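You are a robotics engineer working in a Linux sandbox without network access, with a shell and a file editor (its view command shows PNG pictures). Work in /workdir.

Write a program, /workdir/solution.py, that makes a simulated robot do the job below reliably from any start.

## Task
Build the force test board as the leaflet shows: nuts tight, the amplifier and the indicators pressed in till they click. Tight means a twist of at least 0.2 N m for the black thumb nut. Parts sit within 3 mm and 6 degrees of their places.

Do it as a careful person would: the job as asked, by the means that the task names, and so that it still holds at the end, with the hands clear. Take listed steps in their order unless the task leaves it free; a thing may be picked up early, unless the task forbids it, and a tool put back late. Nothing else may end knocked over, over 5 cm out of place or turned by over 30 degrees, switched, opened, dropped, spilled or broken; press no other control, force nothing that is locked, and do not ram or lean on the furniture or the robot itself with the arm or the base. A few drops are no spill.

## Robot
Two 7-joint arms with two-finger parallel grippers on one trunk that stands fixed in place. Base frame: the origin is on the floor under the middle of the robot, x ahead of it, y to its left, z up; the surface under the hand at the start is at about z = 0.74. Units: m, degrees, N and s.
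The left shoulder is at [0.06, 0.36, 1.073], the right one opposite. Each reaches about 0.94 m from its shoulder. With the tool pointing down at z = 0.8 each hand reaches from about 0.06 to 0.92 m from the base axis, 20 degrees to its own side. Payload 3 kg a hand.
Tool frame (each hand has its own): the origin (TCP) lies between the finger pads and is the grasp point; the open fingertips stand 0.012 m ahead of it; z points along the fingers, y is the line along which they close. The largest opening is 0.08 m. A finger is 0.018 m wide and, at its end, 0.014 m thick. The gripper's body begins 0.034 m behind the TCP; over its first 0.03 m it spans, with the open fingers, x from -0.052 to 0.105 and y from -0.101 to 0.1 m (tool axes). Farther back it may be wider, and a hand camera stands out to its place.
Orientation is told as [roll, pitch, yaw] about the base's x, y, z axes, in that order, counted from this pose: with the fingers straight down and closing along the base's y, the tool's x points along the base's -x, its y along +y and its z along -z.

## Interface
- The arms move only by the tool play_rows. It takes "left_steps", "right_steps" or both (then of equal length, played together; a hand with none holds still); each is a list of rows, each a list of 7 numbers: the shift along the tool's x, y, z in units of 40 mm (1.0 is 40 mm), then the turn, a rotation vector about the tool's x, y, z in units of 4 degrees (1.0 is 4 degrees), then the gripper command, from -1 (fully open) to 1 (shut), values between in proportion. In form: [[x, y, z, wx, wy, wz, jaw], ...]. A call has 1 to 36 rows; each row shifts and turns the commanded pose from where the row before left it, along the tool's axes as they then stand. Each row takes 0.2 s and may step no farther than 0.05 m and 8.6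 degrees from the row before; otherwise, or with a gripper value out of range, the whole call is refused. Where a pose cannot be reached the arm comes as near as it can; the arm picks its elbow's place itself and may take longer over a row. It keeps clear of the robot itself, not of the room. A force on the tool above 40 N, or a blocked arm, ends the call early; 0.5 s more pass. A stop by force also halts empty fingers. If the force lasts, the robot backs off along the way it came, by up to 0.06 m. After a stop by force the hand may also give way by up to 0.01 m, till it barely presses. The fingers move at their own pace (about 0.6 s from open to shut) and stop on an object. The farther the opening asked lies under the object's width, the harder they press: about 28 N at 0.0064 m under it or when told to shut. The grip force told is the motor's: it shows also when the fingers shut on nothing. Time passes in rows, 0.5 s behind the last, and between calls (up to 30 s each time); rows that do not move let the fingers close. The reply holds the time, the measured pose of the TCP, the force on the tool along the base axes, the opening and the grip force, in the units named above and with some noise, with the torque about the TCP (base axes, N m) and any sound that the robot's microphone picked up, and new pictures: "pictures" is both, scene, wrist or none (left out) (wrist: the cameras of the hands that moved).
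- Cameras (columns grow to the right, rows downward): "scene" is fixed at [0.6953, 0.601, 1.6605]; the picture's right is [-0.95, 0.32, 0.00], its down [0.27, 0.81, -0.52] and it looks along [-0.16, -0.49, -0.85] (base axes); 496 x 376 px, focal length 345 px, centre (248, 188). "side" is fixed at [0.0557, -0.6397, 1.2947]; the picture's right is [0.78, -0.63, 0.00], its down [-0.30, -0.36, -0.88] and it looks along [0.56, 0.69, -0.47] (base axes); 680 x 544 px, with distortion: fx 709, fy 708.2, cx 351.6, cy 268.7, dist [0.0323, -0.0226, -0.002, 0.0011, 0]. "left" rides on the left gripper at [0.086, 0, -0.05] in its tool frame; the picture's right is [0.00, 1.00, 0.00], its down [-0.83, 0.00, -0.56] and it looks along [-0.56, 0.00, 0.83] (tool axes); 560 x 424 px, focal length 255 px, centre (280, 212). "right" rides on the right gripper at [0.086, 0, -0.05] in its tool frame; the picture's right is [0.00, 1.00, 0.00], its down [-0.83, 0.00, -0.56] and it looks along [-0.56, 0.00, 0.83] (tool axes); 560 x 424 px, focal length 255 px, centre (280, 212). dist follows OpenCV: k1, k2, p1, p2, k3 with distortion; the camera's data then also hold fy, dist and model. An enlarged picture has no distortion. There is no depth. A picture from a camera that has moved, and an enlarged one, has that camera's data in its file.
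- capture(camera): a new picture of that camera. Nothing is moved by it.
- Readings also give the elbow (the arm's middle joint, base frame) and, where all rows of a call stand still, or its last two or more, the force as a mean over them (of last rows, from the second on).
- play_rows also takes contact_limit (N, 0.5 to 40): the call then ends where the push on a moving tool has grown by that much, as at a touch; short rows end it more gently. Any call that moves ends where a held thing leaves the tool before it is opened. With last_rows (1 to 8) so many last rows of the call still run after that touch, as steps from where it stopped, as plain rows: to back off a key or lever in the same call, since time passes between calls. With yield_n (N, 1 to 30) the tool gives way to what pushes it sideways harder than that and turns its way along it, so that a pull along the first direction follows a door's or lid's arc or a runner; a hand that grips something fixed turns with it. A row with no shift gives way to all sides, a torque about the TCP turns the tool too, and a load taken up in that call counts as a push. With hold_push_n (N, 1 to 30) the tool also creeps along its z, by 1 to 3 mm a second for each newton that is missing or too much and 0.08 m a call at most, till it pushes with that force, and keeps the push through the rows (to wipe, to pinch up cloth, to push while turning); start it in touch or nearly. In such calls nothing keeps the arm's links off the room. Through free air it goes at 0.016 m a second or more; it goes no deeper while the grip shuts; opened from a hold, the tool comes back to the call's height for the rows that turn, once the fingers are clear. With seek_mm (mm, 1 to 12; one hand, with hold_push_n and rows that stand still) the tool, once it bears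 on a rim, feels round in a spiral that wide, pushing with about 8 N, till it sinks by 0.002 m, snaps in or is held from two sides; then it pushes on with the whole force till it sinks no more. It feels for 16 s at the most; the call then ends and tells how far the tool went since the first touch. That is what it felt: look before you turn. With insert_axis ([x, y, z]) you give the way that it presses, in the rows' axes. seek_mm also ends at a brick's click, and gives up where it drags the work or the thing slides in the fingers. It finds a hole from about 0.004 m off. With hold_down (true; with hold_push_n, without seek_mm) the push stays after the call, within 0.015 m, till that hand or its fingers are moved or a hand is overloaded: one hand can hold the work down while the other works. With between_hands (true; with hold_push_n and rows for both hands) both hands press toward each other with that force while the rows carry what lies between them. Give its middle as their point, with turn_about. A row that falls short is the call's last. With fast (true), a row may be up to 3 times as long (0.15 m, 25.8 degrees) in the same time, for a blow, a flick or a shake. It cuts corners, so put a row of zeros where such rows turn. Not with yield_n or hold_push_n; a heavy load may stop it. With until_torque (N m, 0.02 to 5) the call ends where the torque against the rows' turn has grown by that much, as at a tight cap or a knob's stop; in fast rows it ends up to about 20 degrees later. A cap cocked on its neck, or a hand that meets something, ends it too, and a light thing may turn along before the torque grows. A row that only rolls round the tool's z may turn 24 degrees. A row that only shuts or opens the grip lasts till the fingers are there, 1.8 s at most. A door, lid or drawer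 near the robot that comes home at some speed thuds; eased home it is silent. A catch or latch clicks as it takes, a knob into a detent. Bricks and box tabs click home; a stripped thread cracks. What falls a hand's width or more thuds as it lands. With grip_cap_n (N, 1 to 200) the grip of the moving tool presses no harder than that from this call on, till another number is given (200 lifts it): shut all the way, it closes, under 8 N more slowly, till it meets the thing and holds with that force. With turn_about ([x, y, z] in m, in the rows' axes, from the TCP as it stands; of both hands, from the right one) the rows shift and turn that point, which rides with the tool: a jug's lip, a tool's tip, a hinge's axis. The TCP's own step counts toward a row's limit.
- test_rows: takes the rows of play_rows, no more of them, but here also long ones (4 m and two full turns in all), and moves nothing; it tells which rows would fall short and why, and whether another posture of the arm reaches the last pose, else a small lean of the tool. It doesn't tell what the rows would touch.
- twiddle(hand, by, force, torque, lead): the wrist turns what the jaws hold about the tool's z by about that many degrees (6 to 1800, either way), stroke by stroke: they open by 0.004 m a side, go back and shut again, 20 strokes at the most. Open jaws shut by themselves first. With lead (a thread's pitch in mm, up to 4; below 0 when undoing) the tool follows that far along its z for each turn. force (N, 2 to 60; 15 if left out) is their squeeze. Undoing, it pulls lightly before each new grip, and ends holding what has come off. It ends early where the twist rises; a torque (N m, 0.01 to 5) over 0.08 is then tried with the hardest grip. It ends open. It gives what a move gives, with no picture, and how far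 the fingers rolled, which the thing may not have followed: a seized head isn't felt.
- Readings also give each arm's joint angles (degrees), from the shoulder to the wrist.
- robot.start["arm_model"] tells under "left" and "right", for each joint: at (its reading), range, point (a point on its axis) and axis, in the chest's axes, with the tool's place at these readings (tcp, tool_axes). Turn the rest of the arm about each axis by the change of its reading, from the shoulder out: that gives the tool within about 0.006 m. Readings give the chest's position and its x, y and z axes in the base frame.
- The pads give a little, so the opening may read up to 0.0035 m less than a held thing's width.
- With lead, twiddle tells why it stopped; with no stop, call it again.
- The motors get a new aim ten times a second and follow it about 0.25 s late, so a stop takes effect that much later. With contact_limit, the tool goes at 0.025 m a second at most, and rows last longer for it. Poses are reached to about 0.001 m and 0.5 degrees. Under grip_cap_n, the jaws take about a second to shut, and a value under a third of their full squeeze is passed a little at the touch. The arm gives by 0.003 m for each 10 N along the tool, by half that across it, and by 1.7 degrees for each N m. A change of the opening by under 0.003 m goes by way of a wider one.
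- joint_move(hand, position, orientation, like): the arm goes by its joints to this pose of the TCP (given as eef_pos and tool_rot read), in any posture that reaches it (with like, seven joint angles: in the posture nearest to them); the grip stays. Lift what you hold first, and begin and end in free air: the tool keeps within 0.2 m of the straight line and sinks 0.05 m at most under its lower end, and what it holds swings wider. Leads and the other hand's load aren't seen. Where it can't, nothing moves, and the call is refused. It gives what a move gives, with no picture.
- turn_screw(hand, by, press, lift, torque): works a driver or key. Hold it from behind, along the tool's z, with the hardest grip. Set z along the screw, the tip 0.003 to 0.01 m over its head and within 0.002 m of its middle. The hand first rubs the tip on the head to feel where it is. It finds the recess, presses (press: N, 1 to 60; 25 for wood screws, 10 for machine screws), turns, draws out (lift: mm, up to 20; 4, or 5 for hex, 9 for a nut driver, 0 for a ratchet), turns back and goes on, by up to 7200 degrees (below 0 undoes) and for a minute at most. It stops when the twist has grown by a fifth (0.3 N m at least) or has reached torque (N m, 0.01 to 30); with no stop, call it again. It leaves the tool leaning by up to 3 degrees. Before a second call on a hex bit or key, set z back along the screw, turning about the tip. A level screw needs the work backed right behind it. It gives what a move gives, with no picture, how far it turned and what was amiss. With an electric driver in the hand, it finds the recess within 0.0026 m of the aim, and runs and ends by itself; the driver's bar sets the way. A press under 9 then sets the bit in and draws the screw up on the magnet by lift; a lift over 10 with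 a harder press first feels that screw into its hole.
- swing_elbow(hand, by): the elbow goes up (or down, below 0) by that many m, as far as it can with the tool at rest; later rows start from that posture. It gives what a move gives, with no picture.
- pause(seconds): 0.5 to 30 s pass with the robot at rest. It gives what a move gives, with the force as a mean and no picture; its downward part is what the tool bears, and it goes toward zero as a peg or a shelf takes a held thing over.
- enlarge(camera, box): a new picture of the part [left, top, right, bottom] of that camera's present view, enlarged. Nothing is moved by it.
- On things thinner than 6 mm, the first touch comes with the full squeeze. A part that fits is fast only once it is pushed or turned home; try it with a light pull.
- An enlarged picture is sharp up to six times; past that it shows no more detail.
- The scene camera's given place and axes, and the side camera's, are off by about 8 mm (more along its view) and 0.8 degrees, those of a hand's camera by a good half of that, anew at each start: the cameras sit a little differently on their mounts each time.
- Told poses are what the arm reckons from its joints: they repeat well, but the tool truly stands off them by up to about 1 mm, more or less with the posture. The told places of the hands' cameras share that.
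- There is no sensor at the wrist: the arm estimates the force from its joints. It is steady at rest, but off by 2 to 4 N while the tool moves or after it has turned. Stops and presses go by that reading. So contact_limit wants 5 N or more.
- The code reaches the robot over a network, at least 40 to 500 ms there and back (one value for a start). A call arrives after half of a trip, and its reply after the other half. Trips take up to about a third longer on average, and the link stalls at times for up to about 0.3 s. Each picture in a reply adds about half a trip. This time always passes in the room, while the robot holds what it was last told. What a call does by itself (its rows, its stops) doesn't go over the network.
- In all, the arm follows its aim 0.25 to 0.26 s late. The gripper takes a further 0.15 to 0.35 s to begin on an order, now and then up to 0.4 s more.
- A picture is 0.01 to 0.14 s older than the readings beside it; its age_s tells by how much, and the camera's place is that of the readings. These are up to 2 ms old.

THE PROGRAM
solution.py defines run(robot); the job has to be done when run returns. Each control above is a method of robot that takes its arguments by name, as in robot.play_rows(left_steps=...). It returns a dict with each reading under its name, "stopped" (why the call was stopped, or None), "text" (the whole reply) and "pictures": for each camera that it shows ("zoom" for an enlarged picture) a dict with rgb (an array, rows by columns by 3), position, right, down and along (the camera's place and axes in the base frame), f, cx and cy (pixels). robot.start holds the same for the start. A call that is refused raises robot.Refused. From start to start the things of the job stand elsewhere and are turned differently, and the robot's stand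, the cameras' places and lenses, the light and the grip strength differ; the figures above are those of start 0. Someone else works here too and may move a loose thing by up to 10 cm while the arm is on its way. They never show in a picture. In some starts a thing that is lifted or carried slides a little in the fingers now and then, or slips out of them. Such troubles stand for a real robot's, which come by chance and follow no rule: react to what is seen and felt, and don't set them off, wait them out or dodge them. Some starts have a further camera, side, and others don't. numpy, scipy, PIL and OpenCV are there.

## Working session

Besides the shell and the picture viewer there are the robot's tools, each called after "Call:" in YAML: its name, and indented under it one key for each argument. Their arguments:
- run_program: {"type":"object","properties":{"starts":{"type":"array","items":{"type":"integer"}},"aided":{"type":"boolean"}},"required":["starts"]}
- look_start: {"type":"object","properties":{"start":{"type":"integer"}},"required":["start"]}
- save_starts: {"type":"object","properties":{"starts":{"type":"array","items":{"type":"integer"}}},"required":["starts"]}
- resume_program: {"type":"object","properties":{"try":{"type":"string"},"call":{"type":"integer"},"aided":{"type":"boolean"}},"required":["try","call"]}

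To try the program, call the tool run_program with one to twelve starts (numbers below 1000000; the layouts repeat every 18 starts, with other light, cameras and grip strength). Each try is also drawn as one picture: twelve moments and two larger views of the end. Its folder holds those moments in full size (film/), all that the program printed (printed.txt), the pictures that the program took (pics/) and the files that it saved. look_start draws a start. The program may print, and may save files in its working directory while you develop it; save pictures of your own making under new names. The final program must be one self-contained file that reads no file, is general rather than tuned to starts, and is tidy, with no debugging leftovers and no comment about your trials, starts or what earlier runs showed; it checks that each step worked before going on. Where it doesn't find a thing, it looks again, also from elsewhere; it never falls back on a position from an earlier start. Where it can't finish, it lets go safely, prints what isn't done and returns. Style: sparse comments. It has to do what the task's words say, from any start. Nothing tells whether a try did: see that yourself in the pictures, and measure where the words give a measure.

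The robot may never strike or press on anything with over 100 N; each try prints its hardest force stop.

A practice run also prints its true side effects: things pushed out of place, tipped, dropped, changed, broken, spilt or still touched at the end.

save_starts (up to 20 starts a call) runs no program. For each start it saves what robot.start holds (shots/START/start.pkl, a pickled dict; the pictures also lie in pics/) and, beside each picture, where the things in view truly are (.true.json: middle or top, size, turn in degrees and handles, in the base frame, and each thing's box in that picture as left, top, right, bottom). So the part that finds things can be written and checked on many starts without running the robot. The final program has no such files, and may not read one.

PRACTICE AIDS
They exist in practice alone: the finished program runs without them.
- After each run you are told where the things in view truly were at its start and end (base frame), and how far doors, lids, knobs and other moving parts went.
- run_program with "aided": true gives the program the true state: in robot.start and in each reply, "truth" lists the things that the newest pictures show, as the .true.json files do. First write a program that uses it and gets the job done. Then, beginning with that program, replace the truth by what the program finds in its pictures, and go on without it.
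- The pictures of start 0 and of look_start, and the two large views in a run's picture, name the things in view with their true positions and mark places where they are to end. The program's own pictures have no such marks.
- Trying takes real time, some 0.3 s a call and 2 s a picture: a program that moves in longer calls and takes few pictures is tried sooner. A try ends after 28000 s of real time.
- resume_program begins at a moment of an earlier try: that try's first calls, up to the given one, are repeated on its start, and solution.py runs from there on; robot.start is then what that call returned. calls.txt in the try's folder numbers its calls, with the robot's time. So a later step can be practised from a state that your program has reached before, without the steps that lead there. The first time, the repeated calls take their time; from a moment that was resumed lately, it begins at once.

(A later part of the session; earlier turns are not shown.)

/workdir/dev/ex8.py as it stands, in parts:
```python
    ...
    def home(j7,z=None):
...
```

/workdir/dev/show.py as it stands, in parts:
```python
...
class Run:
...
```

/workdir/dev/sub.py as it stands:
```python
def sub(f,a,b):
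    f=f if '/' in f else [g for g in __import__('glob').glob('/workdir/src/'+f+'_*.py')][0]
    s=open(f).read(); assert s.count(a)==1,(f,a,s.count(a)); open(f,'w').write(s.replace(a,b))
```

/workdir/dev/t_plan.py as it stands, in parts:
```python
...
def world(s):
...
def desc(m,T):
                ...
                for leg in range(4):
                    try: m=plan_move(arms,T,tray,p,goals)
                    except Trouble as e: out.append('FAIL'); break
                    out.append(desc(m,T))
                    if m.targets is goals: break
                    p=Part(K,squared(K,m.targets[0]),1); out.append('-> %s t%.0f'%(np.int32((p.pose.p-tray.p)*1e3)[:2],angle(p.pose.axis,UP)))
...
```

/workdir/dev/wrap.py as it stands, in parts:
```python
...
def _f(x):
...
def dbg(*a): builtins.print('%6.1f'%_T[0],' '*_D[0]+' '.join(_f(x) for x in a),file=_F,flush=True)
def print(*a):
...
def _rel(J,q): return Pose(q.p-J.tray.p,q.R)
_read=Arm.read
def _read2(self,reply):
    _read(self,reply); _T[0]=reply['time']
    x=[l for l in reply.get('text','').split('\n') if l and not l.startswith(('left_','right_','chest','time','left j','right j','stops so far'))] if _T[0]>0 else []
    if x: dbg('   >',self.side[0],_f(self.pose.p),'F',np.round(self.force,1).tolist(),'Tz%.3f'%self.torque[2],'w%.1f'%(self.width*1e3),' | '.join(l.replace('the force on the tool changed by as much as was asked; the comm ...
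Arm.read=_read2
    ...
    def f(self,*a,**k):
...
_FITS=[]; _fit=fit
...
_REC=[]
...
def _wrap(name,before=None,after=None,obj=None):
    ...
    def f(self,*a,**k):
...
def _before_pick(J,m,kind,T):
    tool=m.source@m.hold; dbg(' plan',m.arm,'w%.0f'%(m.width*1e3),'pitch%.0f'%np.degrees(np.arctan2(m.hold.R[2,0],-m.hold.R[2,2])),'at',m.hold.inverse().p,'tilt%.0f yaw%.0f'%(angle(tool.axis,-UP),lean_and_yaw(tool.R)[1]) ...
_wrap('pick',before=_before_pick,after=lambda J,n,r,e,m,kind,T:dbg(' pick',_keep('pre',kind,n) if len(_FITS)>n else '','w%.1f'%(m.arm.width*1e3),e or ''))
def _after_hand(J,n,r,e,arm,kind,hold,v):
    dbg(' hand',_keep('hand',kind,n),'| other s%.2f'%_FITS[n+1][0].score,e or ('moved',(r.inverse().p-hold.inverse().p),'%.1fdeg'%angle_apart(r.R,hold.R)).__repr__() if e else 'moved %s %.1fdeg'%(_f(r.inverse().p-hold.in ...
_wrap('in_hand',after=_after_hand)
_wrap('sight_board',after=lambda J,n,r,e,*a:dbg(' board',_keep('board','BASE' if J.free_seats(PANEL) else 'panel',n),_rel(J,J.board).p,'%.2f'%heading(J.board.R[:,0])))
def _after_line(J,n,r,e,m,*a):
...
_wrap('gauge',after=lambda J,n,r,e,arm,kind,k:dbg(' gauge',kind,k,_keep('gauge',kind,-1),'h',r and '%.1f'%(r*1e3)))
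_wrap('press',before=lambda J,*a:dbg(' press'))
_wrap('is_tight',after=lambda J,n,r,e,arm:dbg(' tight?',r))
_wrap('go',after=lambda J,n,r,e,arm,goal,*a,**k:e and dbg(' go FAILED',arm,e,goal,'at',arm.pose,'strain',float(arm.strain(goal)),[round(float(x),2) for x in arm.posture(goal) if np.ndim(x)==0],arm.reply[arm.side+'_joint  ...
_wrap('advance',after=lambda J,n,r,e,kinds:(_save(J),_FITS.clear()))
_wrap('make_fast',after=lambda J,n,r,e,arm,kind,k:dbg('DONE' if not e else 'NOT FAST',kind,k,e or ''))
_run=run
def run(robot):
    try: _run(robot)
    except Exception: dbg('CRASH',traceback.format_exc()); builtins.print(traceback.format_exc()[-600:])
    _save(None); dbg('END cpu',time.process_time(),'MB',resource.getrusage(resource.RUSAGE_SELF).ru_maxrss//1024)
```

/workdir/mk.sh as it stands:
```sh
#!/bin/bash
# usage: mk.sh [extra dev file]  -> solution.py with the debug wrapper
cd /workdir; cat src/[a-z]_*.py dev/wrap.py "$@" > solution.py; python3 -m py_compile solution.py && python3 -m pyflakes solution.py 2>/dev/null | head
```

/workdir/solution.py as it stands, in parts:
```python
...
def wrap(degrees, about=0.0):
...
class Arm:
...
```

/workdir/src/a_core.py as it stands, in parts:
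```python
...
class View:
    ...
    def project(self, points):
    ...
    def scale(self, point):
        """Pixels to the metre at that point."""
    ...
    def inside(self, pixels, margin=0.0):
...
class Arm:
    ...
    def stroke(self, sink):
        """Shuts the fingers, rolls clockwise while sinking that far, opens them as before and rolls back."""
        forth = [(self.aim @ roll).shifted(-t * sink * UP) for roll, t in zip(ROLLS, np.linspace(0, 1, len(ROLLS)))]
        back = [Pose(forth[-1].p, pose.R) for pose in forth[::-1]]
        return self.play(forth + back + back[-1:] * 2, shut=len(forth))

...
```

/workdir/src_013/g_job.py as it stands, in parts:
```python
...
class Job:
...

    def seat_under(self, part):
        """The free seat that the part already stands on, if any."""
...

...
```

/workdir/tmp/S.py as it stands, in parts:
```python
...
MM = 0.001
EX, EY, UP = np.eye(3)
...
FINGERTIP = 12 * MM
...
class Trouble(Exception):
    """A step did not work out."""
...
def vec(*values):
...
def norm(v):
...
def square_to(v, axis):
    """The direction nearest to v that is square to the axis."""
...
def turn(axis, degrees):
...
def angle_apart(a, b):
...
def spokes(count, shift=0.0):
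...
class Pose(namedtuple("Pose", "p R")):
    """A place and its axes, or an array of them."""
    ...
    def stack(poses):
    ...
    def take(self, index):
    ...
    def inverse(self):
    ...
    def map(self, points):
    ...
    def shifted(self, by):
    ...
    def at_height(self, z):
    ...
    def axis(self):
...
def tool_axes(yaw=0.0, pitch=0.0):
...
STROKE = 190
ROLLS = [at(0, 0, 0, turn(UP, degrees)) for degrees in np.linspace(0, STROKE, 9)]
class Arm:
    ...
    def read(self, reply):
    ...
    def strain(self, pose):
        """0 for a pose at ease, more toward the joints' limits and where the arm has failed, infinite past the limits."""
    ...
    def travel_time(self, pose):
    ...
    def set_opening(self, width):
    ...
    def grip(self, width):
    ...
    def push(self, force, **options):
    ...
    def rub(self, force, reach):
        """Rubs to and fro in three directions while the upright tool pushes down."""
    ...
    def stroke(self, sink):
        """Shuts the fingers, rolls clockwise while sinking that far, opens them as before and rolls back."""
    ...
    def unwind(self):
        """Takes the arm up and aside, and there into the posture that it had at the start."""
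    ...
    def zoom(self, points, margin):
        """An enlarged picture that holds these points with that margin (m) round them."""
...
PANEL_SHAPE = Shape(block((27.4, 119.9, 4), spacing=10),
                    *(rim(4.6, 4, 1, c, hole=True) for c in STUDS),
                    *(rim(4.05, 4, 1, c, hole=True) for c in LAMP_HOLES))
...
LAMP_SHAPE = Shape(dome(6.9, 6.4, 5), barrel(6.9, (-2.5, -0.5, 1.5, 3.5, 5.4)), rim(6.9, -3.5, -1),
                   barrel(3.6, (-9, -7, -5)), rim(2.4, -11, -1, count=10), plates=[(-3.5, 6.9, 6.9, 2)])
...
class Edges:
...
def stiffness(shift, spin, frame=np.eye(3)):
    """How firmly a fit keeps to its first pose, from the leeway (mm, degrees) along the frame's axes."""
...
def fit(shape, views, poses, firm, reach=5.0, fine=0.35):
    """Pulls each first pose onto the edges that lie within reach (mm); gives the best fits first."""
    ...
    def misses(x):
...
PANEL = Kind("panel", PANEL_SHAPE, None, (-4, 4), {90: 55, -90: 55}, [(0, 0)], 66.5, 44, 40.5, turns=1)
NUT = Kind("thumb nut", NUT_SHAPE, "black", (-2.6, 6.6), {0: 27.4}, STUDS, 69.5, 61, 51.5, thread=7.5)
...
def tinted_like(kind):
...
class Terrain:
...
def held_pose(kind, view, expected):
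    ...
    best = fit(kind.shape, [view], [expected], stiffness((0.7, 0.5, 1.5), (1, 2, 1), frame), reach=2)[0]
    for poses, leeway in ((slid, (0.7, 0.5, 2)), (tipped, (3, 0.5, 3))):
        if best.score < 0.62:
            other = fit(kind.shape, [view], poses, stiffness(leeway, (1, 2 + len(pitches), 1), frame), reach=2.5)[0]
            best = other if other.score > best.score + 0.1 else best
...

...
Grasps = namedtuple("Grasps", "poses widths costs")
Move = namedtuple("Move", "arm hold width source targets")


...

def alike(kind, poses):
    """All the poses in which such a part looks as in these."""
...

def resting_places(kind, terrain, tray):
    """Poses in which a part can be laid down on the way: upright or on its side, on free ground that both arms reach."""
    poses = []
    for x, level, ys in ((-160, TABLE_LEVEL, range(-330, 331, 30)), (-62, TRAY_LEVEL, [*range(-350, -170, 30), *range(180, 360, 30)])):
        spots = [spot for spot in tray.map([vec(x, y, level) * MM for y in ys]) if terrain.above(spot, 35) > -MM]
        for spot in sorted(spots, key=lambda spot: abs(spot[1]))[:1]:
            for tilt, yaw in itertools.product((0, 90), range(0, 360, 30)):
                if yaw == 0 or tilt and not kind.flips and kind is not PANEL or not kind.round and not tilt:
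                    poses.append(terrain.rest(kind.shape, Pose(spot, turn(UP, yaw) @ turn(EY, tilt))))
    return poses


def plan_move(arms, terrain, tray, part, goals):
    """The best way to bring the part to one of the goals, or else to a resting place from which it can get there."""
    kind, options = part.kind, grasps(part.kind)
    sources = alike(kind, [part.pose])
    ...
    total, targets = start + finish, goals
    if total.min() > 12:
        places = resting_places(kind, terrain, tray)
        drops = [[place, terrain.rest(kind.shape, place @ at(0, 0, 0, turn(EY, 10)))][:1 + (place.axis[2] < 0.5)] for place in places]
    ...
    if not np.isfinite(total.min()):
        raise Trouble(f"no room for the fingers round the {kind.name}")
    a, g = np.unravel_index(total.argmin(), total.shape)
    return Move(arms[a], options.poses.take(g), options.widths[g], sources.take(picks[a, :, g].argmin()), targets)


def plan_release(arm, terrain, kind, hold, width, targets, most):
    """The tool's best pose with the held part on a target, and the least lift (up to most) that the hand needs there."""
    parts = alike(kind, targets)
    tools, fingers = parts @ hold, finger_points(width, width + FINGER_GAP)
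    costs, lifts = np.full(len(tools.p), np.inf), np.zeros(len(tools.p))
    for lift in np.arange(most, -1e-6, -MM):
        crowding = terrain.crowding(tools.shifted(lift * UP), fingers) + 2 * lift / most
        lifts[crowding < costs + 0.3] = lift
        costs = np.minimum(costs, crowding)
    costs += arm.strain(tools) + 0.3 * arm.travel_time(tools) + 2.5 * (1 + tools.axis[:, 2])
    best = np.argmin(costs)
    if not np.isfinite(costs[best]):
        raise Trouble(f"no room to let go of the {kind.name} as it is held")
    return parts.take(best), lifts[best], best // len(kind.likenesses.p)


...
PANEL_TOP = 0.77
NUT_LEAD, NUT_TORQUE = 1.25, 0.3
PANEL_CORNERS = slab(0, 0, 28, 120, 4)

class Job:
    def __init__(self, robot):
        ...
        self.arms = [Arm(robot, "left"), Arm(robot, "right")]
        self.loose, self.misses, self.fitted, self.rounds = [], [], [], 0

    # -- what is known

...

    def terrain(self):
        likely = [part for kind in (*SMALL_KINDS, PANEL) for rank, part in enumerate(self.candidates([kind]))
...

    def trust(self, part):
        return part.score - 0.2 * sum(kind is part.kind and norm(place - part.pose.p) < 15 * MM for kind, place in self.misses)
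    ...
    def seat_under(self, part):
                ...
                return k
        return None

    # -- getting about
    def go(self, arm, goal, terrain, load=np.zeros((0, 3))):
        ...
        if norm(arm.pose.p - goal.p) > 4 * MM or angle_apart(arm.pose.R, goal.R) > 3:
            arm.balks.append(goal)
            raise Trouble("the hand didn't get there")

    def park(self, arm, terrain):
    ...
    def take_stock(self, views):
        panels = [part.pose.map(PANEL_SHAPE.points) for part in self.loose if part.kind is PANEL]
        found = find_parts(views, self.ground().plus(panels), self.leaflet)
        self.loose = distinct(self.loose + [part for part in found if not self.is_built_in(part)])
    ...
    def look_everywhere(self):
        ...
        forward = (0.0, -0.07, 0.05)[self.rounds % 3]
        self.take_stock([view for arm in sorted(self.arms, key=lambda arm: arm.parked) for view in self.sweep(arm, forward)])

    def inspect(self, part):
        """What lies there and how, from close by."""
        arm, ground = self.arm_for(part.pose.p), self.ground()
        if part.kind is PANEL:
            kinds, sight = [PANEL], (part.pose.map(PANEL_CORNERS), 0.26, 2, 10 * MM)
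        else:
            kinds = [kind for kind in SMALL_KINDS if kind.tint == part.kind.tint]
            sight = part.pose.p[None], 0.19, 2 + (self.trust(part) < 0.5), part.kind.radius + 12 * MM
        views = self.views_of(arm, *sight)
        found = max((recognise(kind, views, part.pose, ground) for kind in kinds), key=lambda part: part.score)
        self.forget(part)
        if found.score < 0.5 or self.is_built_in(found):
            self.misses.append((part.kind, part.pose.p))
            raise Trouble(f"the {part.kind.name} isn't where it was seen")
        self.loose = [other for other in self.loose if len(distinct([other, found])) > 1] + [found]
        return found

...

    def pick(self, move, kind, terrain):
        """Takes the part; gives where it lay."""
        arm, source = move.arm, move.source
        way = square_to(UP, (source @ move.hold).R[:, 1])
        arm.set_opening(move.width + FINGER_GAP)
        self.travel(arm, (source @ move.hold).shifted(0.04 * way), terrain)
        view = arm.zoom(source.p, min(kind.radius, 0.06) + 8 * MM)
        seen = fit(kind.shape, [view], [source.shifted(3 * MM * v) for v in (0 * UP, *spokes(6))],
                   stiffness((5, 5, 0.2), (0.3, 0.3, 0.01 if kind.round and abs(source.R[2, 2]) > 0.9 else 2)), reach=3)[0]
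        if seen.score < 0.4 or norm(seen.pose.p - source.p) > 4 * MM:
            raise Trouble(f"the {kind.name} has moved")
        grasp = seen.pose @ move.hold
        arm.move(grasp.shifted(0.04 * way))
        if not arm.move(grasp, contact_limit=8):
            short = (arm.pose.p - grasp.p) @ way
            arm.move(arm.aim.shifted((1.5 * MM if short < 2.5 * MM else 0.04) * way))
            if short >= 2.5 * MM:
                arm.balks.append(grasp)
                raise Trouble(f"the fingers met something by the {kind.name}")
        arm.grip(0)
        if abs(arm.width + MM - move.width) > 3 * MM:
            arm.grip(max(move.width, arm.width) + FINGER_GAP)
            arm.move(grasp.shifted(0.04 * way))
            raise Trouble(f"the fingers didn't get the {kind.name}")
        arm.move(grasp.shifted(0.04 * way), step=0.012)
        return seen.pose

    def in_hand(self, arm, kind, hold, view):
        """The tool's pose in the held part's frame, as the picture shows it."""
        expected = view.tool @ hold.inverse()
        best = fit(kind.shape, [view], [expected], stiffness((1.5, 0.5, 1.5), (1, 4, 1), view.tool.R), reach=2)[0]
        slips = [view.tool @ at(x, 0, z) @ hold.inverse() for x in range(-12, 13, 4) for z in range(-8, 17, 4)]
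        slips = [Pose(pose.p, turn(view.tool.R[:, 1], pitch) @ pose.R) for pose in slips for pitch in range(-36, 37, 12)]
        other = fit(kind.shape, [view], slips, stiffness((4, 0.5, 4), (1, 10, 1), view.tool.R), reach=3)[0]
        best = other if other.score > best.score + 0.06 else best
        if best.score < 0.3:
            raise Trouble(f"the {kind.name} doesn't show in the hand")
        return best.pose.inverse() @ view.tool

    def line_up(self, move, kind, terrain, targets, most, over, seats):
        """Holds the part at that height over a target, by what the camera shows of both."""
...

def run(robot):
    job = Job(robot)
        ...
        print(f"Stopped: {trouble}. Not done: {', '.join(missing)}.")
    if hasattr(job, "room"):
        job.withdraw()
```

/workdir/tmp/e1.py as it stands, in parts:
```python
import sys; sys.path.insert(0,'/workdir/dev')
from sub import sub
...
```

```bash
cd /workdir; cat > tmp/e2.py <<'EOF'
import sys; sys.path.insert(0,'/workdir/dev')
from sub import sub
sub('e','''    for poses, leeway in ((slid, (0.7, 0.5, 2)), (tipped, (3, 0.5, 3))):
        if best.score < 0.62:
''','''    for poses, leeway, good in ((slid, (0.7, 0.5, 2), 0.62), (tipped, (3, 0.5, 3), 0.5)):
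        if best.score < good:
''')
sub('f','''Move = namedtuple("Move", "arm hold width source targets")
''','''Move = namedtuple("Move", "arm hold width source targets rough")
''')
sub('f','''def alike(kind, poses):''','''def rough_grasps(part):
    """Holds across any outline of the part as it lies; it may turn as the fingers shut."""
    rows = []
    for yaw, pitch, roll in itertools.product(range(0, 360, 10), range(-45, 46, 15), (-20, 0, 20)):
        R = part.pose.R.T @ tool_axes(yaw, pitch) @ turn(EX, roll)
        across = part.kind.shape.points @ R[:, 1]
        width = 3 * MM * np.ceil(np.ptp(across) / (3 * MM) - 0.3)
        for x, z in itertools.product((-4, 0, 4), (4, 7, 10)) if width < 0.07 else ():
            centre = R @ vec(-x * MM, (across.max() + across.min()) / 2, -z * MM)
            rows.append((Pose(centre, R), width, 0.15 * (abs(x) + z) + 0.08 * width / MM))
    poses, widths, costs = zip(*rows)
    return Grasps(Pose.stack(poses), np.array(widths), np.array(costs))


def alike(kind, poses):''')
sub('f','''def resting_places(kind, terrain, tray):
    """Poses in which a part can be laid down on the way: upright or on its side, on free ground that both arms reach."""
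    poses = []
    for x, level, ys in ((-160, TABLE_LEVEL, range(-330, 331, 30)), (-62, TRAY_LEVEL, [*range(-350, -170, 30), *range(180, 360, 30)])):
        spots = [spot for spot in tray.map([vec(x, y, level) * MM for y in ys]) if terrain.above(spot, 35) > -MM]
        for spot in sorted(spots, key=lambda spot: abs(spot[1]))[:1]:
            for tilt, yaw in itertools.product((0, 90), range(0, 360, 30)):
                if yaw == 0 or tilt and not kind.flips and kind is not PANEL or not kind.round and not tilt:
                    poses.append(terrain.rest(kind.shape, Pose(spot, turn(UP, yaw) @ turn(EY, tilt))))
    return poses


def plan_move(arms, terrain, tray, part, goals):
    """The best way to bring the part to one of the goals, or else to a resting place from which it can get there."""
''','''def free_spots(terrain, tray):
    """Free ground on the table and on the tray, as near the robot's middle as may be."""
    spots = []
    for x, level, ys in ((-160, TABLE_LEVEL, range(-330, 331, 30)), (-50, TRAY_LEVEL, (*range(-350, -170, 15), *range(180, 360, 15)))):
        free = [spot for spot in tray.map([vec(x, y, level) * MM for y in ys]) if terrain.above(spot, 35) > -MM]
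        spots += sorted(free, key=lambda spot: abs(spot[1]))[:1]
    return spots


def resting_places(kind, terrain, tray):
    """Poses in which a part can be laid down on the way, upright or on its side."""
    return [terrain.rest(kind.shape, Pose(spot, turn(UP, yaw) @ turn(EY, tilt)))
            for spot, tilt, yaw in itertools.product(free_spots(terrain, tray), (0, 90), range(0, 360, 30))
            if (not kind.flips and kind is not PANEL if tilt else yaw == 0 or not kind.round)]


def plan_shift(arms, terrain, tray, part):
    """A way to take the part to free ground anyhow, or None."""
    options = rough_grasps(part)
    targets = [terrain.rest(part.kind.shape, Pose(spot, turn(UP, yaw) @ part.pose.R))
               for spot in free_spots(terrain, tray)[:1] for yaw in (0, 90, 180, 270)]
    total = awkwardness(arms, terrain, Pose.stack([part.pose]), options)[:, 0] + options.costs
    for a, g in zip(*np.unravel_index(np.argsort(total, None)[:200], total.shape)):
        hold = options.poses.take(g)
        if np.isfinite(total[a, g]) and targets and np.isfinite(arms[a].strain(Pose.stack(targets) @ hold)).any():
            return Move(arms[a], hold, options.widths[g], part.pose, targets, True)
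    return None


def has_room(arms, terrain, kind, goals):
    return np.isfinite(awkwardness(arms, terrain, alike(kind, goals), grasps(kind))).any()


def plan_move(arms, terrain, tray, part, goals):
    """The best way to bring the part to one of the goals, or else to a resting place on the way; None if there is none."""
''')
sub('f','''    if total.min() > 12:
''','''    if total.min() > 12 and np.isfinite(start.min() + finish.min()):
''')
sub('f','''        raise Trouble(f"no room for the fingers round the {kind.name}")
''','''        return None
''')
sub('f','''sources.take(picks[a, :, g].argmin()), targets)
''','''sources.take(picks[a, :, g].argmin()), targets, False)
''')
sub('f','''def plan_release(arm, terrain, kind, hold, width, targets, most):
    """The tool's best pose with the held part on a target, and the least lift (up to most) that the hand needs there."""
    parts = alike(kind, targets)
    tools, fingers = parts @ hold, finger_points(width, width + FINGER_GAP)
    costs, lifts = np.full(len(tools.p), np.inf), np.zeros(len(tools.p))
    for lift in np.arange(most, -1e-6, -MM):
        crowding = terrain.crowding(tools.shifted(lift * UP), fingers) + 2 * lift / most
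        lifts[crowding < costs + 0.3] = lift
        costs = np.minimum(costs, crowding)
    costs += arm.strain(tools) + 0.3 * arm.travel_time(tools) + 2.5 * (1 + tools.axis[:, 2])
    best = np.argmin(costs)
    if not np.isfinite(costs[best]):
        raise Trouble(f"no room to let go of the {kind.name} as it is held")
    return parts.take(best), lifts[best], best // len(kind.likenesses.p)
''','''def plan_release(move, terrain, kind, targets, most):
    """The best pose for the held part on a target, the lift (if possible, up to most) that the hand needs there, and which target."""
    parts = Pose.stack(targets) if move.rough else alike(kind, targets)
    tools, fingers = parts @ move.hold, finger_points(move.width, move.width + FINGER_GAP)
    costs, lifts = np.full(len(tools.p), np.inf), np.zeros(len(tools.p))
    for lift in np.arange(most + 6 * MM, -1e-6, -MM):
        crowding = terrain.crowding(tools.shifted(lift * UP), fingers) + 2 * lift / most + 1.5 * max(lift - most, 0) / MM
        lifts[crowding < costs + 0.3] = lift
        costs = np.minimum(costs, crowding)
    costs += move.arm.strain(tools) + 0.3 * move.arm.travel_time(tools) + 2.5 * (1 + tools.axis[:, 2])
    best = np.argmin(costs)
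    if not np.isfinite(costs[best]):
        raise Trouble(f"no room to let go of the {kind.name} as it is held")
    return parts.take(best), lifts[best], best * len(targets) // len(costs)
''')
EOF
python3 tmp/e2.py
python3 - <<'EOF'
s=open('/workdir/src/g_job.py').read()
def rep(a,b):
    global s
    assert s.count(a)==1,a
    s=s.replace(a,b)
def between(a,b,new):
    global s
    i=s.index(a); j=s.index(b,i); s=s[:i]+new+s[j:]
rep('NUT_LEAD, NUT_TORQUE = 1.25, 0.3\n','NUT_OPENING = NUT.widths[0] * MM + FINGER_GAP\nSINK_PER_STROKE = 1.25 * MM * STROKE / 360\n')
rep('''        self.loose, self.misses, self.fitted, self.rounds = [], [], [], 0
''','''        self.loose, self.misses, self.fitted, self.rounds = [], [], [], 0
        self.tray = self.board = self.bare = self.room = self.leaflet = self.focus = None
''')
between('    def terrain(self):','    def trust(self','''    def likely(self):
        """Of each tint as many loose parts as are still to be fitted, and any others that showed clearly."""
        groups = {kind.tint: tinted_like(kind) for kind in (*SMALL_KINDS, PANEL)}.values()
        return [part for kinds in groups for rank, part in enumerate(self.candidates(kinds))
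                if part.score > 0.7 or rank < sum(len(self.free_seats(kind)) for kind in kinds)]

    def terrain(self, without=None):
        return self.room.plus(self.built() + [part.points for part in self.likely() if part is not without])

    @property
    def clicked(self):
        return any(arm.clicked for arm in self.arms)

''')
rep('''            arm.balks.append(goal)
            raise''','''            arm.balks.append(goal)
            arm.unwind()
            raise''')
rep('''        panels = [part.pose.map(PANEL_SHAPE.points) for part in self.loose if part.kind is PANEL]
''','''        panels = [part.points for part in self.loose if part.kind is PANEL]
''')
rep('''        self.take_stock([view for arm in sorted(self.arms, key=lambda arm: arm.parked) for view in self.sweep(arm, forward)])
''','''        self.misses = self.misses[len(self.misses) // 2:]
        self.take_stock([view for arm in sorted(self.arms, key=lambda arm: arm.parked) for view in self.sweep(arm, forward)])
        self.look_round(self.board.p + 0.07 * spokes(4)[self.rounds % 4])
''')
rep('''        arm, ground = self.arm_for(part.pose.p), self.ground()
        if part.kind is PANEL:
            kinds, sight = [PANEL], (part.pose.map(PANEL_CORNERS), 0.26, 2, 10 * MM)
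        else:
            kinds = [kind for kind in SMALL_KINDS if kind.tint == part.kind.tint]
            sight = part.pose.p[None], 0.19, 2 + (self.trust(part) < 0.5), part.kind.radius + 12 * MM
        views = self.views_of(arm, *sight)
        found = max((recognise(kind, views, part.pose, ground) for kind in kinds), key=lambda part: part.score)
        self.forget(part)
        if found.score < 0.5 or self.is_built_in(found):
            self.misses.append((part.kind, part.pose.p))
            raise''','''        if part.kind is PANEL:
            sight = part.pose.map(PANEL_CORNERS), 0.26, 2, 10 * MM
        else:
            sight = part.pose.p[None], 0.19, 2 + (self.trust(part) < 0.5), part.kind.radius + 12 * MM
        self.focus = part.pose.p
        self.misses.append((part.kind, part.pose.p))
        views, ground = self.views_of(self.arm_for(part.pose.p), *sight), self.ground()
        found = max((recognise(kind, views, part.pose, ground) for kind in tinted_like(part.kind)), key=lambda part: part.score)
        self.forget(part)
        if found.score < 0.5 or self.is_built_in(found):
            if part.score < 0.5:
                self.focus = None
            raise''')
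rep('''        self.loose = [other for other in self.loose if len(distinct([other, found])) > 1] + [found]
''','''        self.misses = [(kind, place) for kind, place in self.misses if norm(place - found.pose.p) > 15 * MM]
        self.loose = [other for other in self.loose if len(distinct([other, found])) > 1] + [found]
''')
between('    def pick(self','def run(robot)','''    def pick(self, move, kind, terrain):
        arm, source = move.arm, move.source
        way = square_to(UP, (source @ move.hold).R[:, 1])
        arm.set_opening(move.width + FINGER_GAP)
        self.travel(arm, (source @ move.hold).shifted(0.04 * way), terrain)
        view = arm.zoom(source.p, min(kind.radius, 0.06) + 8 * MM)
        seen = fit(kind.shape, [view], [source.shifted(3 * MM * v) for v in (0 * UP, *spokes(6))],
                   stiffness((5, 5, 0.2), (0.3, 0.3, 0.01 if kind.round and abs(source.R[2, 2]) > 0.9 else 2)), reach=3)[0]
        if seen.score < 0.4 * terrain.in_sight(view.eye.p, source.map(kind.shape.points[::5])) ** 2:
            raise Trouble(f"the {kind.name} has moved")
        grasp = (seen.pose if seen.score > 0.4 else source) @ move.hold
        arm.move(grasp.shifted(0.04 * way))
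        free = arm.move(grasp, contact_limit=8)
        if free or (arm.pose.p - grasp.p) @ way < 2.5 * MM:
            if not free:
                arm.move(arm.aim.shifted(1.5 * MM * way))
            arm.grip(0)
            if arm.holding and (move.rough or abs(arm.width + MM - move.width) < 3 * MM):
                arm.move(grasp.shifted(0.04 * way), step=0.012)
                return
            arm.grip(max(move.width, arm.width) + FINGER_GAP)
        arm.move(grasp.shifted(0.04 * way))
        arm.balks.append(grasp)
        raise Trouble(f"the fingers didn't get the {kind.name}")

    def carry(self, move, kind, terrain, pose):
        self.travel(move.arm, pose @ move.hold, terrain, load=move.hold.inverse().map(kind.shape.points[::3]))
        if not move.arm.holding:
            raise Trouble(f"the {kind.name} has slipped out")

    def let_go(self, arm):
        arm.grip(arm.width + FINGER_GAP)
        arm.move(arm.aim.shifted(0.035 * UP), step=0.015)

    def lay_down(self, move, kind, terrain, targets):
        target, lift, index = plan_release(move, terrain, kind, targets, 6 * MM)
        self.carry(move, kind, terrain, target.shifted(0.035 * UP))
        move.arm.move((target @ move.hold).shifted((lift - MM) * UP), contact_limit=6)
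        self.let_go(move.arm)
        self.loose.append(Part(kind, squared(kind, targets[index]), 0.9))

    def line_up(self, move, kind, terrain, over):
        """Holds the part at that height over a free seat, by what the camera shows of both."""
        def plan():
            return plan_release(move, terrain, kind, [self.board @ kind.seats[k] for k in seats], kind.entry + 2 * MM)

        arm, seats = move.arm, self.free_seats(kind)
        target, lift, index = plan()
        for _ in range(4):
            self.carry(move, kind, terrain, target.shifted(over * UP))
            view = arm.zoom([target.p + over * UP, target.p + 0.3 * kind.touch * UP], min(kind.radius, 0.05) + 22 * MM)
            held = held_pose(kind, view, view.tool @ move.hold.inverse())
            if held is None:
                raise Trouble(f"the {kind.name} doesn't show in the hand")
            move = move._replace(hold=held.inverse() @ view.tool)
            if kind is not PANEL:
                self.sight_board(arm, [view], held.map(kind.shape.points))
            target, lift, index = plan()
            tool = target @ move.hold
            if norm(tool.p + over * UP - arm.pose.p) < 6 * MM and angle_apart(tool.R, arm.pose.R) < 6:
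                return move, tool, min(lift, kind.entry + 2 * MM), seats[index]
        raise Trouble(f"the {kind.name} won't line up")

    def insert(self, move, kind, terrain):
        """Puts the held part on a free seat, and gives that seat."""
        arm, over, snaps = move.arm, kind.touch + 0.02, kind in SNAPPING
        for _ in range(2):
            move, tool, lift, seat = self.line_up(move, kind, terrain, over)
            arm.move(tool.shifted(over * UP))
            if arm.move(tool.shifted((kind.touch + 4 * MM) * UP), contact_limit=8):
                arm.move(tool.shifted((lift - 3 * MM * snaps) * UP), step=2 * MM, contact_limit=6)
            caught = min(lift, kind.entry) if snaps else max(lift, kind.thread) + 2 * MM
            if arm.holding and not arm.clicked and arm.pose.p[2] - tool.p[2] > caught:
                arm.push(12 if snaps else 8, seek_mm=4)
            if arm.clicked or not arm.holding or arm.pose.p[2] - tool.p[2] < (kind.entry + kind.touch) / 2:
                self.let_go(arm)
                return seat
            arm.move(arm.aim.at_height(tool.p[2] + over), step=0.01)
        raise Trouble(f"the {kind.name} won't go on")

    # -- making a part fast

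    def stand_over(self, kind, seat, opening, tried):
        """Brings a hand upright over the seat, turned so that it can work there with that opening; gives its arm."""
        terrain = self.terrain()
        tools = Pose.stack([Pose(seat.p + (kind.top + FINGERTIP + 2 * MM) * UP, tool_axes(yaw)) for yaw in range(0, 360, 15)])
        costs = np.minimum(terrain.crowding(tools.shifted(kind.entry * UP), finger_points(opening, opening)), 20)
        costs += sum(5 * (angle_apart(tools.R, R) < 50) for R in tried)
        costs = np.array([costs + 0.3 * arm.travel_time(tools) + 2 * arm.parked
                          + 3 * np.max([arm.strain(tools @ roll) for roll in ROLLS[:None if kind is NUT else 1]], 0)
                          for arm in self.arms])
        a, k = np.unravel_index(costs.argmin(), costs.shape)
        self.travel(self.arms[a], tools.take(k).at_height(seat.p[2] + kind.touch + 0.035), terrain)
        return self.arms[a]

    def gauge(self, arm, kind, k):
        """How high over its seat the part sits; None if it doesn't show there."""
        seat = self.board @ kind.seats[k]
        view = arm.zoom([seat.p, seat.p + kind.touch * UP], min(kind.radius, 0.05) + 20 * MM)
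        if kind is not PANEL:
            self.sight_board(arm, [view], seat.map(kind.shape.points))
            seat = self.board @ kind.seats[k]
        tries = [seat.shifted(height * UP) for height in np.arange(0, kind.touch + 2 * MM, 1.5 * MM)]
        best = fit(kind.shape, [view], tries, stiffness((0.7, 0.7, 2), (1, 1, 0.3)), reach=2)[0]
        return best.pose.p[2] - seat.p[2] if best.score > 0.4 and has_tint(kind, [view], best.pose) else None

    def press(self, arm, kind, place, opening):
        """Pushes the part home with the fingertips, or rubs it off a ledge of the stud."""
        start = arm.aim
        arm.grip(opening)
        arm.move(Pose(place + (kind.top + FINGERTIP - 2 * MM) * UP, start.R), step=3 * MM, contact_limit=7)
        if kind in SNAPPING:
            for force in (12, 20, 28):
                if not self.clicked:
                    arm.push(force)
        else:
            arm.rub(8, 2.5 * MM)
        arm.move(start, step=0.015)

    def screw(self, arm, seat, height):
        """Turns the nut down from that height, and on till the hardest grip slips on it."""
        start, lowest = arm.aim, Pose(seat.p + 6.5 * MM * UP, arm.aim.R)
        arm.grip(NUT_OPENING)
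        arm.move(lowest.at_height(start.p[2]))
        arm.move(lowest.shifted(max(height, 0) * UP), contact_limit=8)
        arm.grip(0)
        held = abs(arm.width + MM - NUT.widths[0] * MM) < 3 * MM
        arm.set_opening(NUT_OPENING)
        for _ in range(max(4, round(height / SINK_PER_STROKE) + 1)):
            held = held and arm.stroke(np.clip(arm.aim.p[2] - lowest.p[2], 0, SINK_PER_STROKE))
        arm.hold()
        arm.move(arm.aim.at_height(start.p[2]), step=0.015)
        return held

    def make_fast(self, kind, k):
        """Sees that the part is on its seat and pressed or screwed home."""
        opening = NUT_OPENING if kind is NUT else 12 * MM * kind.flips
        blind, efforts = [], 0
        for _ in range(7):
            arm = self.stand_over(kind, self.board @ kind.seats[k], opening, blind)
            height = self.gauge(arm, kind, k)
            seat = self.board @ kind.seats[k]
            if height is None:
                blind.append(arm.aim.R)
                if len(blind) > 2:
                    break
            elif kind is NUT and height < NUT.entry:
                if efforts and height < 1.2 * MM:
                    return
                efforts = self.screw(arm, seat, height) and height < 1.2 * MM
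            elif height < 2 * MM and (kind not in SNAPPING or self.clicked or efforts > 1):
                return
            else:
                self.press(arm, kind, seat.p + min(height, kind.touch) * UP, 12 * MM if kind is NUT else opening)
                efforts += kind in SNAPPING
        raise Trouble(f"the {kind.name} isn't home")

    # -- the steps

    def next_part(self, kinds):
        def promise(part):
            return (min(self.trust(part), 0.55) + 0.01 * part.score + 0.3 * (self.seat_under(part) is not None)
                    + 0.05 * (part.kind.shape is LAMP_SHAPE and part.pose.axis[2] < 0.7))

        wanted = [kind for kind in kinds if self.free_seats(kind)]
        for _ in range(2):
            spare = [kind for kind in tinted_like(wanted[0]) if len(self.candidates([kind])) > len(self.free_seats(kind))]
            parts = self.candidates(wanted) or [part for part in self.candidates(spare) if part.score < 0.7]
            if parts:
                return max(parts, key=promise)
            self.look_everywhere()
        raise Trouble(f"no {wanted[0].name} is in sight")

    def plan(self, part):
        """What to move next for this part's sake: itself, or else a thing in its way. Gives that part and the move."""
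        kind, terrain = part.kind, self.terrain(without=part)
        goals = [(self.board @ kind.seats[k]).shifted(kind.entry * UP) for k in self.free_seats(kind)]
        move, tight = plan_move(self.arms, terrain, self.tray, part, goals), goals[0].p
        if move:
            return part, move._replace(targets=None) if move.targets is goals else move
        if has_room(self.arms, terrain, kind, goals):
            move, tight = plan_shift(self.arms, terrain, self.tray, part), part.pose.p
        others = [other for other in self.likely() if other is not part and norm(other.pose.p - tight) < 0.13]
        if not move and others:
            part = self.inspect(min(others, key=lambda other: norm(other.pose.p - tight)))
            move = plan_shift(self.arms, self.terrain(without=part), self.tray, part)
        if not move:
            self.misses.append((part.kind, part.pose.p))
            raise Trouble(f"no room for the fingers round the {part.kind.name}")
        return part, move

    def bring(self, part):
        """Carries a part a stage on; gives the seat if that was the last stage."""
        part, move = self.plan(part)
        kind, terrain = part.kind, self.terrain(without=part)
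        if kind is PANEL:
            self.sight_board(move.arm, self.views_of(move.arm, self.board.map(slab(0, 0, 40, 125, 30)), 0.26, 2, 10 * MM))
        self.forget(part)
        self.pick(move, kind, terrain)
        try:
            return self.lay_down(move, kind, terrain, move.targets) if move.targets else self.insert(move, kind, terrain)
        except self.faults:
            self.focus = move.arm.pose.p
            if move.arm.holding:
                move.arm.balks.append(move.arm.pose)
                self.lay_down(move, kind, terrain, [move.source])
                self.focus = None
            raise

    def advance(self, kinds):
        """Fits one part, or brings it a stage nearer to that."""
        self.focus = None
        part = self.inspect(self.next_part(kinds))
        kind, seat = part.kind, self.seat_under(part)
        if kind not in kinds or not self.free_seats(kind):
            return
        for arm in self.arms:
            arm.clicked = False
        if seat is None:
            seat = self.bring(part)
        if seat is not None:
            self.forget(part)
            self.focus = self.board.map(kind.seats[seat].p)
            self.make_fast(kind, seat)
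            self.fitted.append((kind, seat))
            self.loose = [other for other in self.loose if not self.is_built_in(other)]

    def set_down(self, arm):
        """Lowers what the hand still holds till it bears on something, and lets go."""
        hand = arm.aim.map(np.vstack([finger_points(arm.width, arm.width), BODY_POINTS]))
        arm.move(arm.aim.shifted((3 * MM - self.terrain().above(hand, 2).min()) * UP), contact_limit=6)
        self.focus = arm.pose.p
        self.let_go(arm)

    def complete(self, kinds):
        for _ in range(10 + 6 * sum(len(kind.seats) for kind in kinds)):
            try:
                self.advance(kinds)
            except self.faults as trouble:
                print("trying again:", trouble)
                with suppress(*self.faults):
                    for arm in filter(lambda arm: arm.holding, self.arms):
                        self.set_down(arm)
                    if self.focus is not None:
                        self.look_round(self.focus)
            if not any(self.free_seats(kind) for kind in kinds):
                return
        raise Trouble(f"gave up on the {kinds[-1].name}")

    def withdraw(self):
        for arm in self.arms if self.room else ():
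            with suppress(*self.faults):
                if arm.holding:
                    self.set_down(arm)
                self.park(arm, self.terrain())


''')
rep('''    if hasattr(job, "room"):
        job.withdraw()''','''    job.withdraw()''')
open('/workdir/src/g_job.py','w').write(s)
EOF
cat src/[a-z]_*.py > tmp/S.py; python3 -m pyflakes tmp/S.py; python3 -m py_compile tmp/S.py
```

```text
python3.13: No module named pyflakes
```

```bash
cd /workdir; cat > tmp/e3.py <<'EOF'
import sys; sys.path.insert(0,'/workdir/dev')
from sub import sub
sub('a','''        forth = [(self.aim @ roll).shifted(-t * sink * UP) for roll, t in zip(ROLLS, np.linspace(0, 1, len(ROLLS)))]
''','''        forth = [self.aim @ roll.shifted(d * UP) for roll, d in zip(ROLLS, np.linspace(0, sink, len(ROLLS)))]
''')
sub('g','''        self.loose, self.misses, self.fitted, self.rounds = [], [], [], 0
''','''        self.loose, self.fitted, self.misses, self.visits, self.rounds = [], [], [], [], 0
''')
sub('g','''    def seat_under(self, part):''','''    def lies_on_board(self, part):
        return bool(np.all(np.abs(self.board.inverse().map(part.pose.p)[:2]) < vec(42, 127) * MM))

    def seat_under(self, part):''')
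sub('g','''        held = abs(arm.width + MM - NUT.widths[0] * MM) < 3 * MM
        arm.set_opening(NUT_OPENING)
        for _ in range(max(4, round(height / SINK_PER_STROKE) + 1)):
            held = held and arm.stroke(np.clip(arm.aim.p[2] - lowest.p[2], 0, SINK_PER_STROKE))
        arm.hold()
        arm.move(arm.aim.at_height(start.p[2]), step=0.015)
        return held
''','''        held = abs(arm.width + MM - NUT.widths[0] * MM) < 3 * MM
        arm.set_opening(NUT_OPENING)
        strokes = range(max(4, round(height / SINK_PER_STROKE) + 1))
        turned = held and all(arm.stroke(np.clip(arm.aim.p[2] - lowest.p[2], 0, SINK_PER_STROKE)) for _ in strokes)
        arm.hold()
        arm.move(arm.aim.at_height(start.p[2]), step=0.015)
        return turned
''')
sub('g','''            return (min(self.trust(part), 0.55) + 0.01 * part.score + 0.3 * (self.seat_under(part) is not None)
                    + 0.05 * (part.kind.shape is LAMP_SHAPE and part.pose.axis[2] < 0.7))
''','''            lying = part.kind.shape is LAMP_SHAPE and part.pose.axis[2] < 0.7
            visits = sum(norm(place - part.pose.p) < 15 * MM for place in self.visits)
            return min(self.trust(part), 0.55) + 0.01 * part.score + 0.3 * self.lies_on_board(part) + 0.05 * lying - 0.04 * visits
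''')
s=open('/workdir/src/g_job.py').read()
i=s.index('    def plan(self, part):'); j=s.index('    def bring(self')
s=s[:i]+'''    def plan(self, part):
        """What to move next for this part's sake: itself, or else a thing in its way. Gives that part and the move."""
        kind, terrain = part.kind, self.terrain(without=part)
        goals = [(self.board @ kind.seats[k]).shifted(kind.entry * UP) for k in self.free_seats(kind)]
        others = [other for other in self.likely() if other is not part and other.kind is not PANEL]
        in_the_way = [other for other in others if self.free_seats(PANEL) and self.lies_on_board(other)]
        if not in_the_way:
            move, tight = plan_move(self.arms, terrain, self.tray, part, goals), goals[0].p
            if move is None and has_room(self.arms, terrain, kind, goals):
                move, tight = None if kind is PANEL else plan_shift(self.arms, terrain, self.tray, part), part.pose.p
            if move:
                return part, move._replace(targets=None) if move.targets is goals else move
            others.sort(key=lambda other: norm(other.pose.p - tight))
            in_the_way = [other for other in others if norm(other.pose.p - tight) < 0.13]
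        for other in in_the_way[:3]:
            other = self.inspect(other)
            move = plan_shift(self.arms, self.terrain(without=other), self.tray, other)
            if move:
                return other, move
        raise Trouble(f"no room for the fingers round the {kind.name}")

'''+s[j:]
open('/workdir/src/g_job.py','w').write(s)
sub('g','''        kind, seat = part.kind, self.seat_under(part)
        if kind not in kinds''','''        kind, seat = part.kind, self.seat_under(part)
        self.visits.append(part.pose.p)
        if kind not in kinds''')
sub('g','''            self.fitted.append((kind, seat))
''','''            self.fitted.append((kind, seat))
            self.visits = []
''')
w=open('/workdir/dev/wrap.py').read()
def rep(a,b):
    global w
    assert w.count(a)==1,a
    w=w.replace(a,b)
rep("np.round(self.force,1).tolist(),'Tz%.3f'%self.torque[2],","reply[self.side+'_ft_force'],")
rep("    _read(self,reply); _T[0]=reply['time']\n","    _read(self,reply); _T[0]=reply['time']\n    if _T[0]>_CAP: raise _Stop()\n")
rep("_read=Arm.read\n","_CAP=1800\nclass _Stop(Exception): pass\n_read=Arm.read\n")
i=w.index('def _after_hand'); j=w.index("_wrap('sight_board'")
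w=w[:i]+'''_held=held_pose
def held_pose(kind,view,e):
    n=len(_FITS); r=_held(kind,view,e)
    _REC.append(dict(tag='hand',kind=kind.name,views=[view.n],pose=tuple(r or e),score=_FITS[n][0].score,first=tuple(e),t=_T[0]))
    dbg(' hand pic%d'%view.n,*['s%.2f'%f[0].score for f in _FITS[n:]],r and 'moved %s %.1fdeg'%(_f((r.p-e.p)@view.tool.R),angle_apart(r.R,e.R))); return r
'''+w[j:]
rep("_wrap('press',before=lambda J,*a:dbg(' press'))\n_wrap('is_tight',after=lambda J,n,r,e,arm:dbg(' tight?',r))\n",
"_wrap('press',before=lambda J,*a:dbg(' press'))\n_wrap('screw',after=lambda J,n,r,e,arm,*a:dbg(' screwed',r,e or '',arm,arm.reply[arm.side+'_joint angles']))\n_wrap('unwind',obj=Arm,after=lambda A,n,r,e:dbg(' UNWIND',A,e or '',A.reply[A.side+'_joint angles']))\n")
rep("lambda J,n,r,e,arm,kind,k:dbg('DONE'","lambda J,n,r,e,kind,k:dbg('DONE'")
rep("'to',_rel(J,m.targets[0]),","'ROUGH'*m.rough,'to',m.targets and _rel(J,m.targets[0]),")
rep("'w%.1f'%(m.arm.width*1e3),e or ''))","'w%.1f g%.0f'%(m.arm.width*1e3,m.arm.reply[m.arm.side+'_finger_force']),e or ''))")
rep("    except Exception: dbg('CRASH'","    except _Stop: builtins.print('TIME CAP')\n    except Exception: dbg('CRASH'")
open('/workdir/dev/wrap.py','w').write(w)
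t=open('/workdir/dev/t_plan.py').read()
t=t.replace('''                    try: m=plan_move(arms,T,tray,p,goals)
                    except Trouble as e: out.append('FAIL'); break
''','''                    m=plan_move(arms,T,tray,p,goals)
                    if m is None:
                        m=plan_shift(arms,T,tray,p); out.append('ROUGH '+desc(m,T) if m else 'FAIL'); out.append(''); break
''')
open('/workdir/dev/t_plan.py','w').write(t)
EOF
python3 tmp/e3.py; ./mk.sh; python3 - <<'EOF'
import ast,builtins,sys
src=open('/workdir/solution.py').read(); t=ast.parse(src)
names={n.id for n in ast.walk(t) if isinstance(n,ast.Name) and isinstance(n.ctx,ast.Load)}
defs={n.id for n in ast.walk(t) if isinstance(n,ast.Name) and isinstance(n.ctx,ast.Store)}|{n.name for n in ast.walk(t) if isinstance(n,(ast.FunctionDef,ast.ClassDef))}|{a.arg for n in ast.walk(t) if isinstance(n,ast.arguments) for a in n.args+n.kwonlyargs+[x for x in (n.vararg,n.kwarg) if x]}|{(a.asname or a.name) for n in ast.walk(t) if isinstance(n,(ast.Import,ast.ImportFrom)) for a in n.names}|{n.name for n in ast.walk(t) if isinstance(n,ast.ExceptHandler)}
print(names-defs-set(dir(builtins)))
EOF
time python3 dev/t_plan.py 2 6 7 8
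```

```text
set()
2 | nut | [ -73 -397   -8] | t52 h-90 | 2s | r w27 p-49 tilt3 c0.7
2 | indi | [  34 -448  -13] | t90 h105 | 2s | FAIL | 
2 | indi | [-141 -214  -13] | t90 h-5 | 12s | r w14 p-75 tilt15 c0.1 | -> [-49 180] t90 | r w14 p-41 tilt49 c1.2
6 | indi | [206 -15  -9] | t146 h140 | 1s | FAIL | 
7 | spac | [-95 204  -8] | t90 h180 | 2s | l w24 p-53 tilt37 c0.7
7 | indi | [ 190 -148  -13] | t90 h-130 | 1s | ROUGH l w21 p75 tilt15 c0.1 | 
7 | indi | [  45 -434   -9] | t0 h0 | 1s | r w14 p37 tilt37 c1.2
8 | indi | [  43 -437   -9] | t0 h0 | 1s | r w14 p37 tilt37 c1.2
8 | indi | [  98 -441  -13] | t90 h120 | 2s | ROUGH r w18 p-60 tilt30 c0.6 | 
real	0m35.684s
user	0m35.599s
sys	0m0.176s
```

```bash
cd /workdir; awk '/DONE thumb/{n++} n>=2' runs/013_start60/log.txt | grep  "INSPECT\|plan\|PRINT\|DONE" | cut -c1-190 | head -14; python3 - <<'EOF'
import sys; sys.path.insert(0,'/workdir/dev')
from t_plan import *
from show import Run
ims=[]
for s,st,d in ((2,56,(34,-448)),(6,60,(206,-15))):
    arms,tray,room,parts,leaf=world(s); p=min(parts,key=lambda p:norm((p.pose.p-tray.p)[:2]*1e3-d))
    T=room.plus([q.points for q in parts if q is not p]+[p.points])
    c=np.int32((p.pose.p[:2]-T.corner)*1e3); h=T.height[c[0]-100:c[0]+100,c[1]-100:c[1]+100][::-1,::-1]
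    im=cv2.applyColorMap(np.uint8(np.clip(np.sqrt(np.maximum(h-.739,0)/.25),0,1)*255),cv2.COLORMAP_TURBO); ims.append(cv2.resize(im,(400,400),interpolation=0))
    R=Run('013_start%d'%st); vs=[R.view(n) for n in range(1,26)]; vs=[v for v in vs if v.f<300 and v.inside(v.project(p.pose.p),30)]
    v=max(vs,key=lambda v:v.scale(p.pose.p)); u=np.int32(v.project(p.pose.p)); pad=cv2.copyMakeBorder(v.rgb[:,:,::-1],100,100,100,100,0)
    ims.append(cv2.resize(pad[u[1]:u[1]+200,u[0]:u[0]+200],(400,400),interpolation=cv2.INTER_CUBIC)); print((leaf.p-tray.p)*1e3,(v.eye.p-p.pose.p)*1e3)
cv2.imwrite('/workdir/tmp/m.png',np.hstack(ims))
EOF
```

```text
1878.4 DONE thumb nut 1 
1883.0 INSPECT red indicator ([210.6 -14.5 -12.7] t140 h176 y176) s0.70 -> red indicator ([208.0 -15.1 -9.8] t149 h169 y169) s0.71 [115, 116] 
1883.0 PRINT trying again: no room for the fingers round the red indicator
1921.6 INSPECT green indicator ([188.8 -262.7 -9.2] t0 h-166 y36) s0.87 -> amplifier ([189.9 -262.3 -7.7] t0 h-115 y-180) s0.00 green indicator ([188.8 -262.6 -9.2] t0 h135 y-46) s0.80 [120,
1921.6  plan right w14 pitch-20 at [4.4 -0.0 8.7] tilt20 yaw-1 to ([-13.1 -0.4 52.6] t0 h-146 y-0) strain 0.4 crowd 0.0
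1955.9 DONE green indicator 0 
1961.6 INSPECT red indicator ([157.9 -334.5 -3.7] t42 h148 y-32) s0.86 -> red indicator ([155.2 -333.2 0.8] t0 h169 y-36) s0.90 [126, 127] 
1961.6  plan right w14 pitch0 at [-0.0 -0.0 7.2] tilt0 yaw-6 to ([-13.0 53.0 52.3] t0 h-174 y-0) strain 0.2 crowd 0.0
1997.2 DONE red indicator 2 
2002.5 INSPECT red indicator ([96.0 -361.7 0.8] t0 h-164 y22) s0.84 -> red indicator ([96.1 -361.9 0.8] t0 h-172 y5) s0.92 [133, 134] 
2002.5  plan right w14 pitch0 at [-4.0 -0.0 7.2] tilt0 yaw50 to ([-12.7 52.7 52.6] t0 h179 y-0) strain 0.0 crowd 1.2
2035.7 DONE red indicator 3 
2041.9 INSPECT red indicator ([10.6 -422.8 -9.2] t0 h176 y-42) s0.83 -> red indicator ([9.9 -422.9 -9.2] t0 h62 y-129) s0.79 [139, 140] 
2041.9  plan right w14 pitch41 at [-6.8 -0.0 9.9] tilt41 yaw51 to ([-12.8 50.5 52.5] t0 h150 y-0) strain 0.0 crowd 0.0
[231.4  24.6 -20. ] [-101.8  -25.2  365.8]
[211.2 -11.1 -20.2] [ 16.9 105.  250.6]
```

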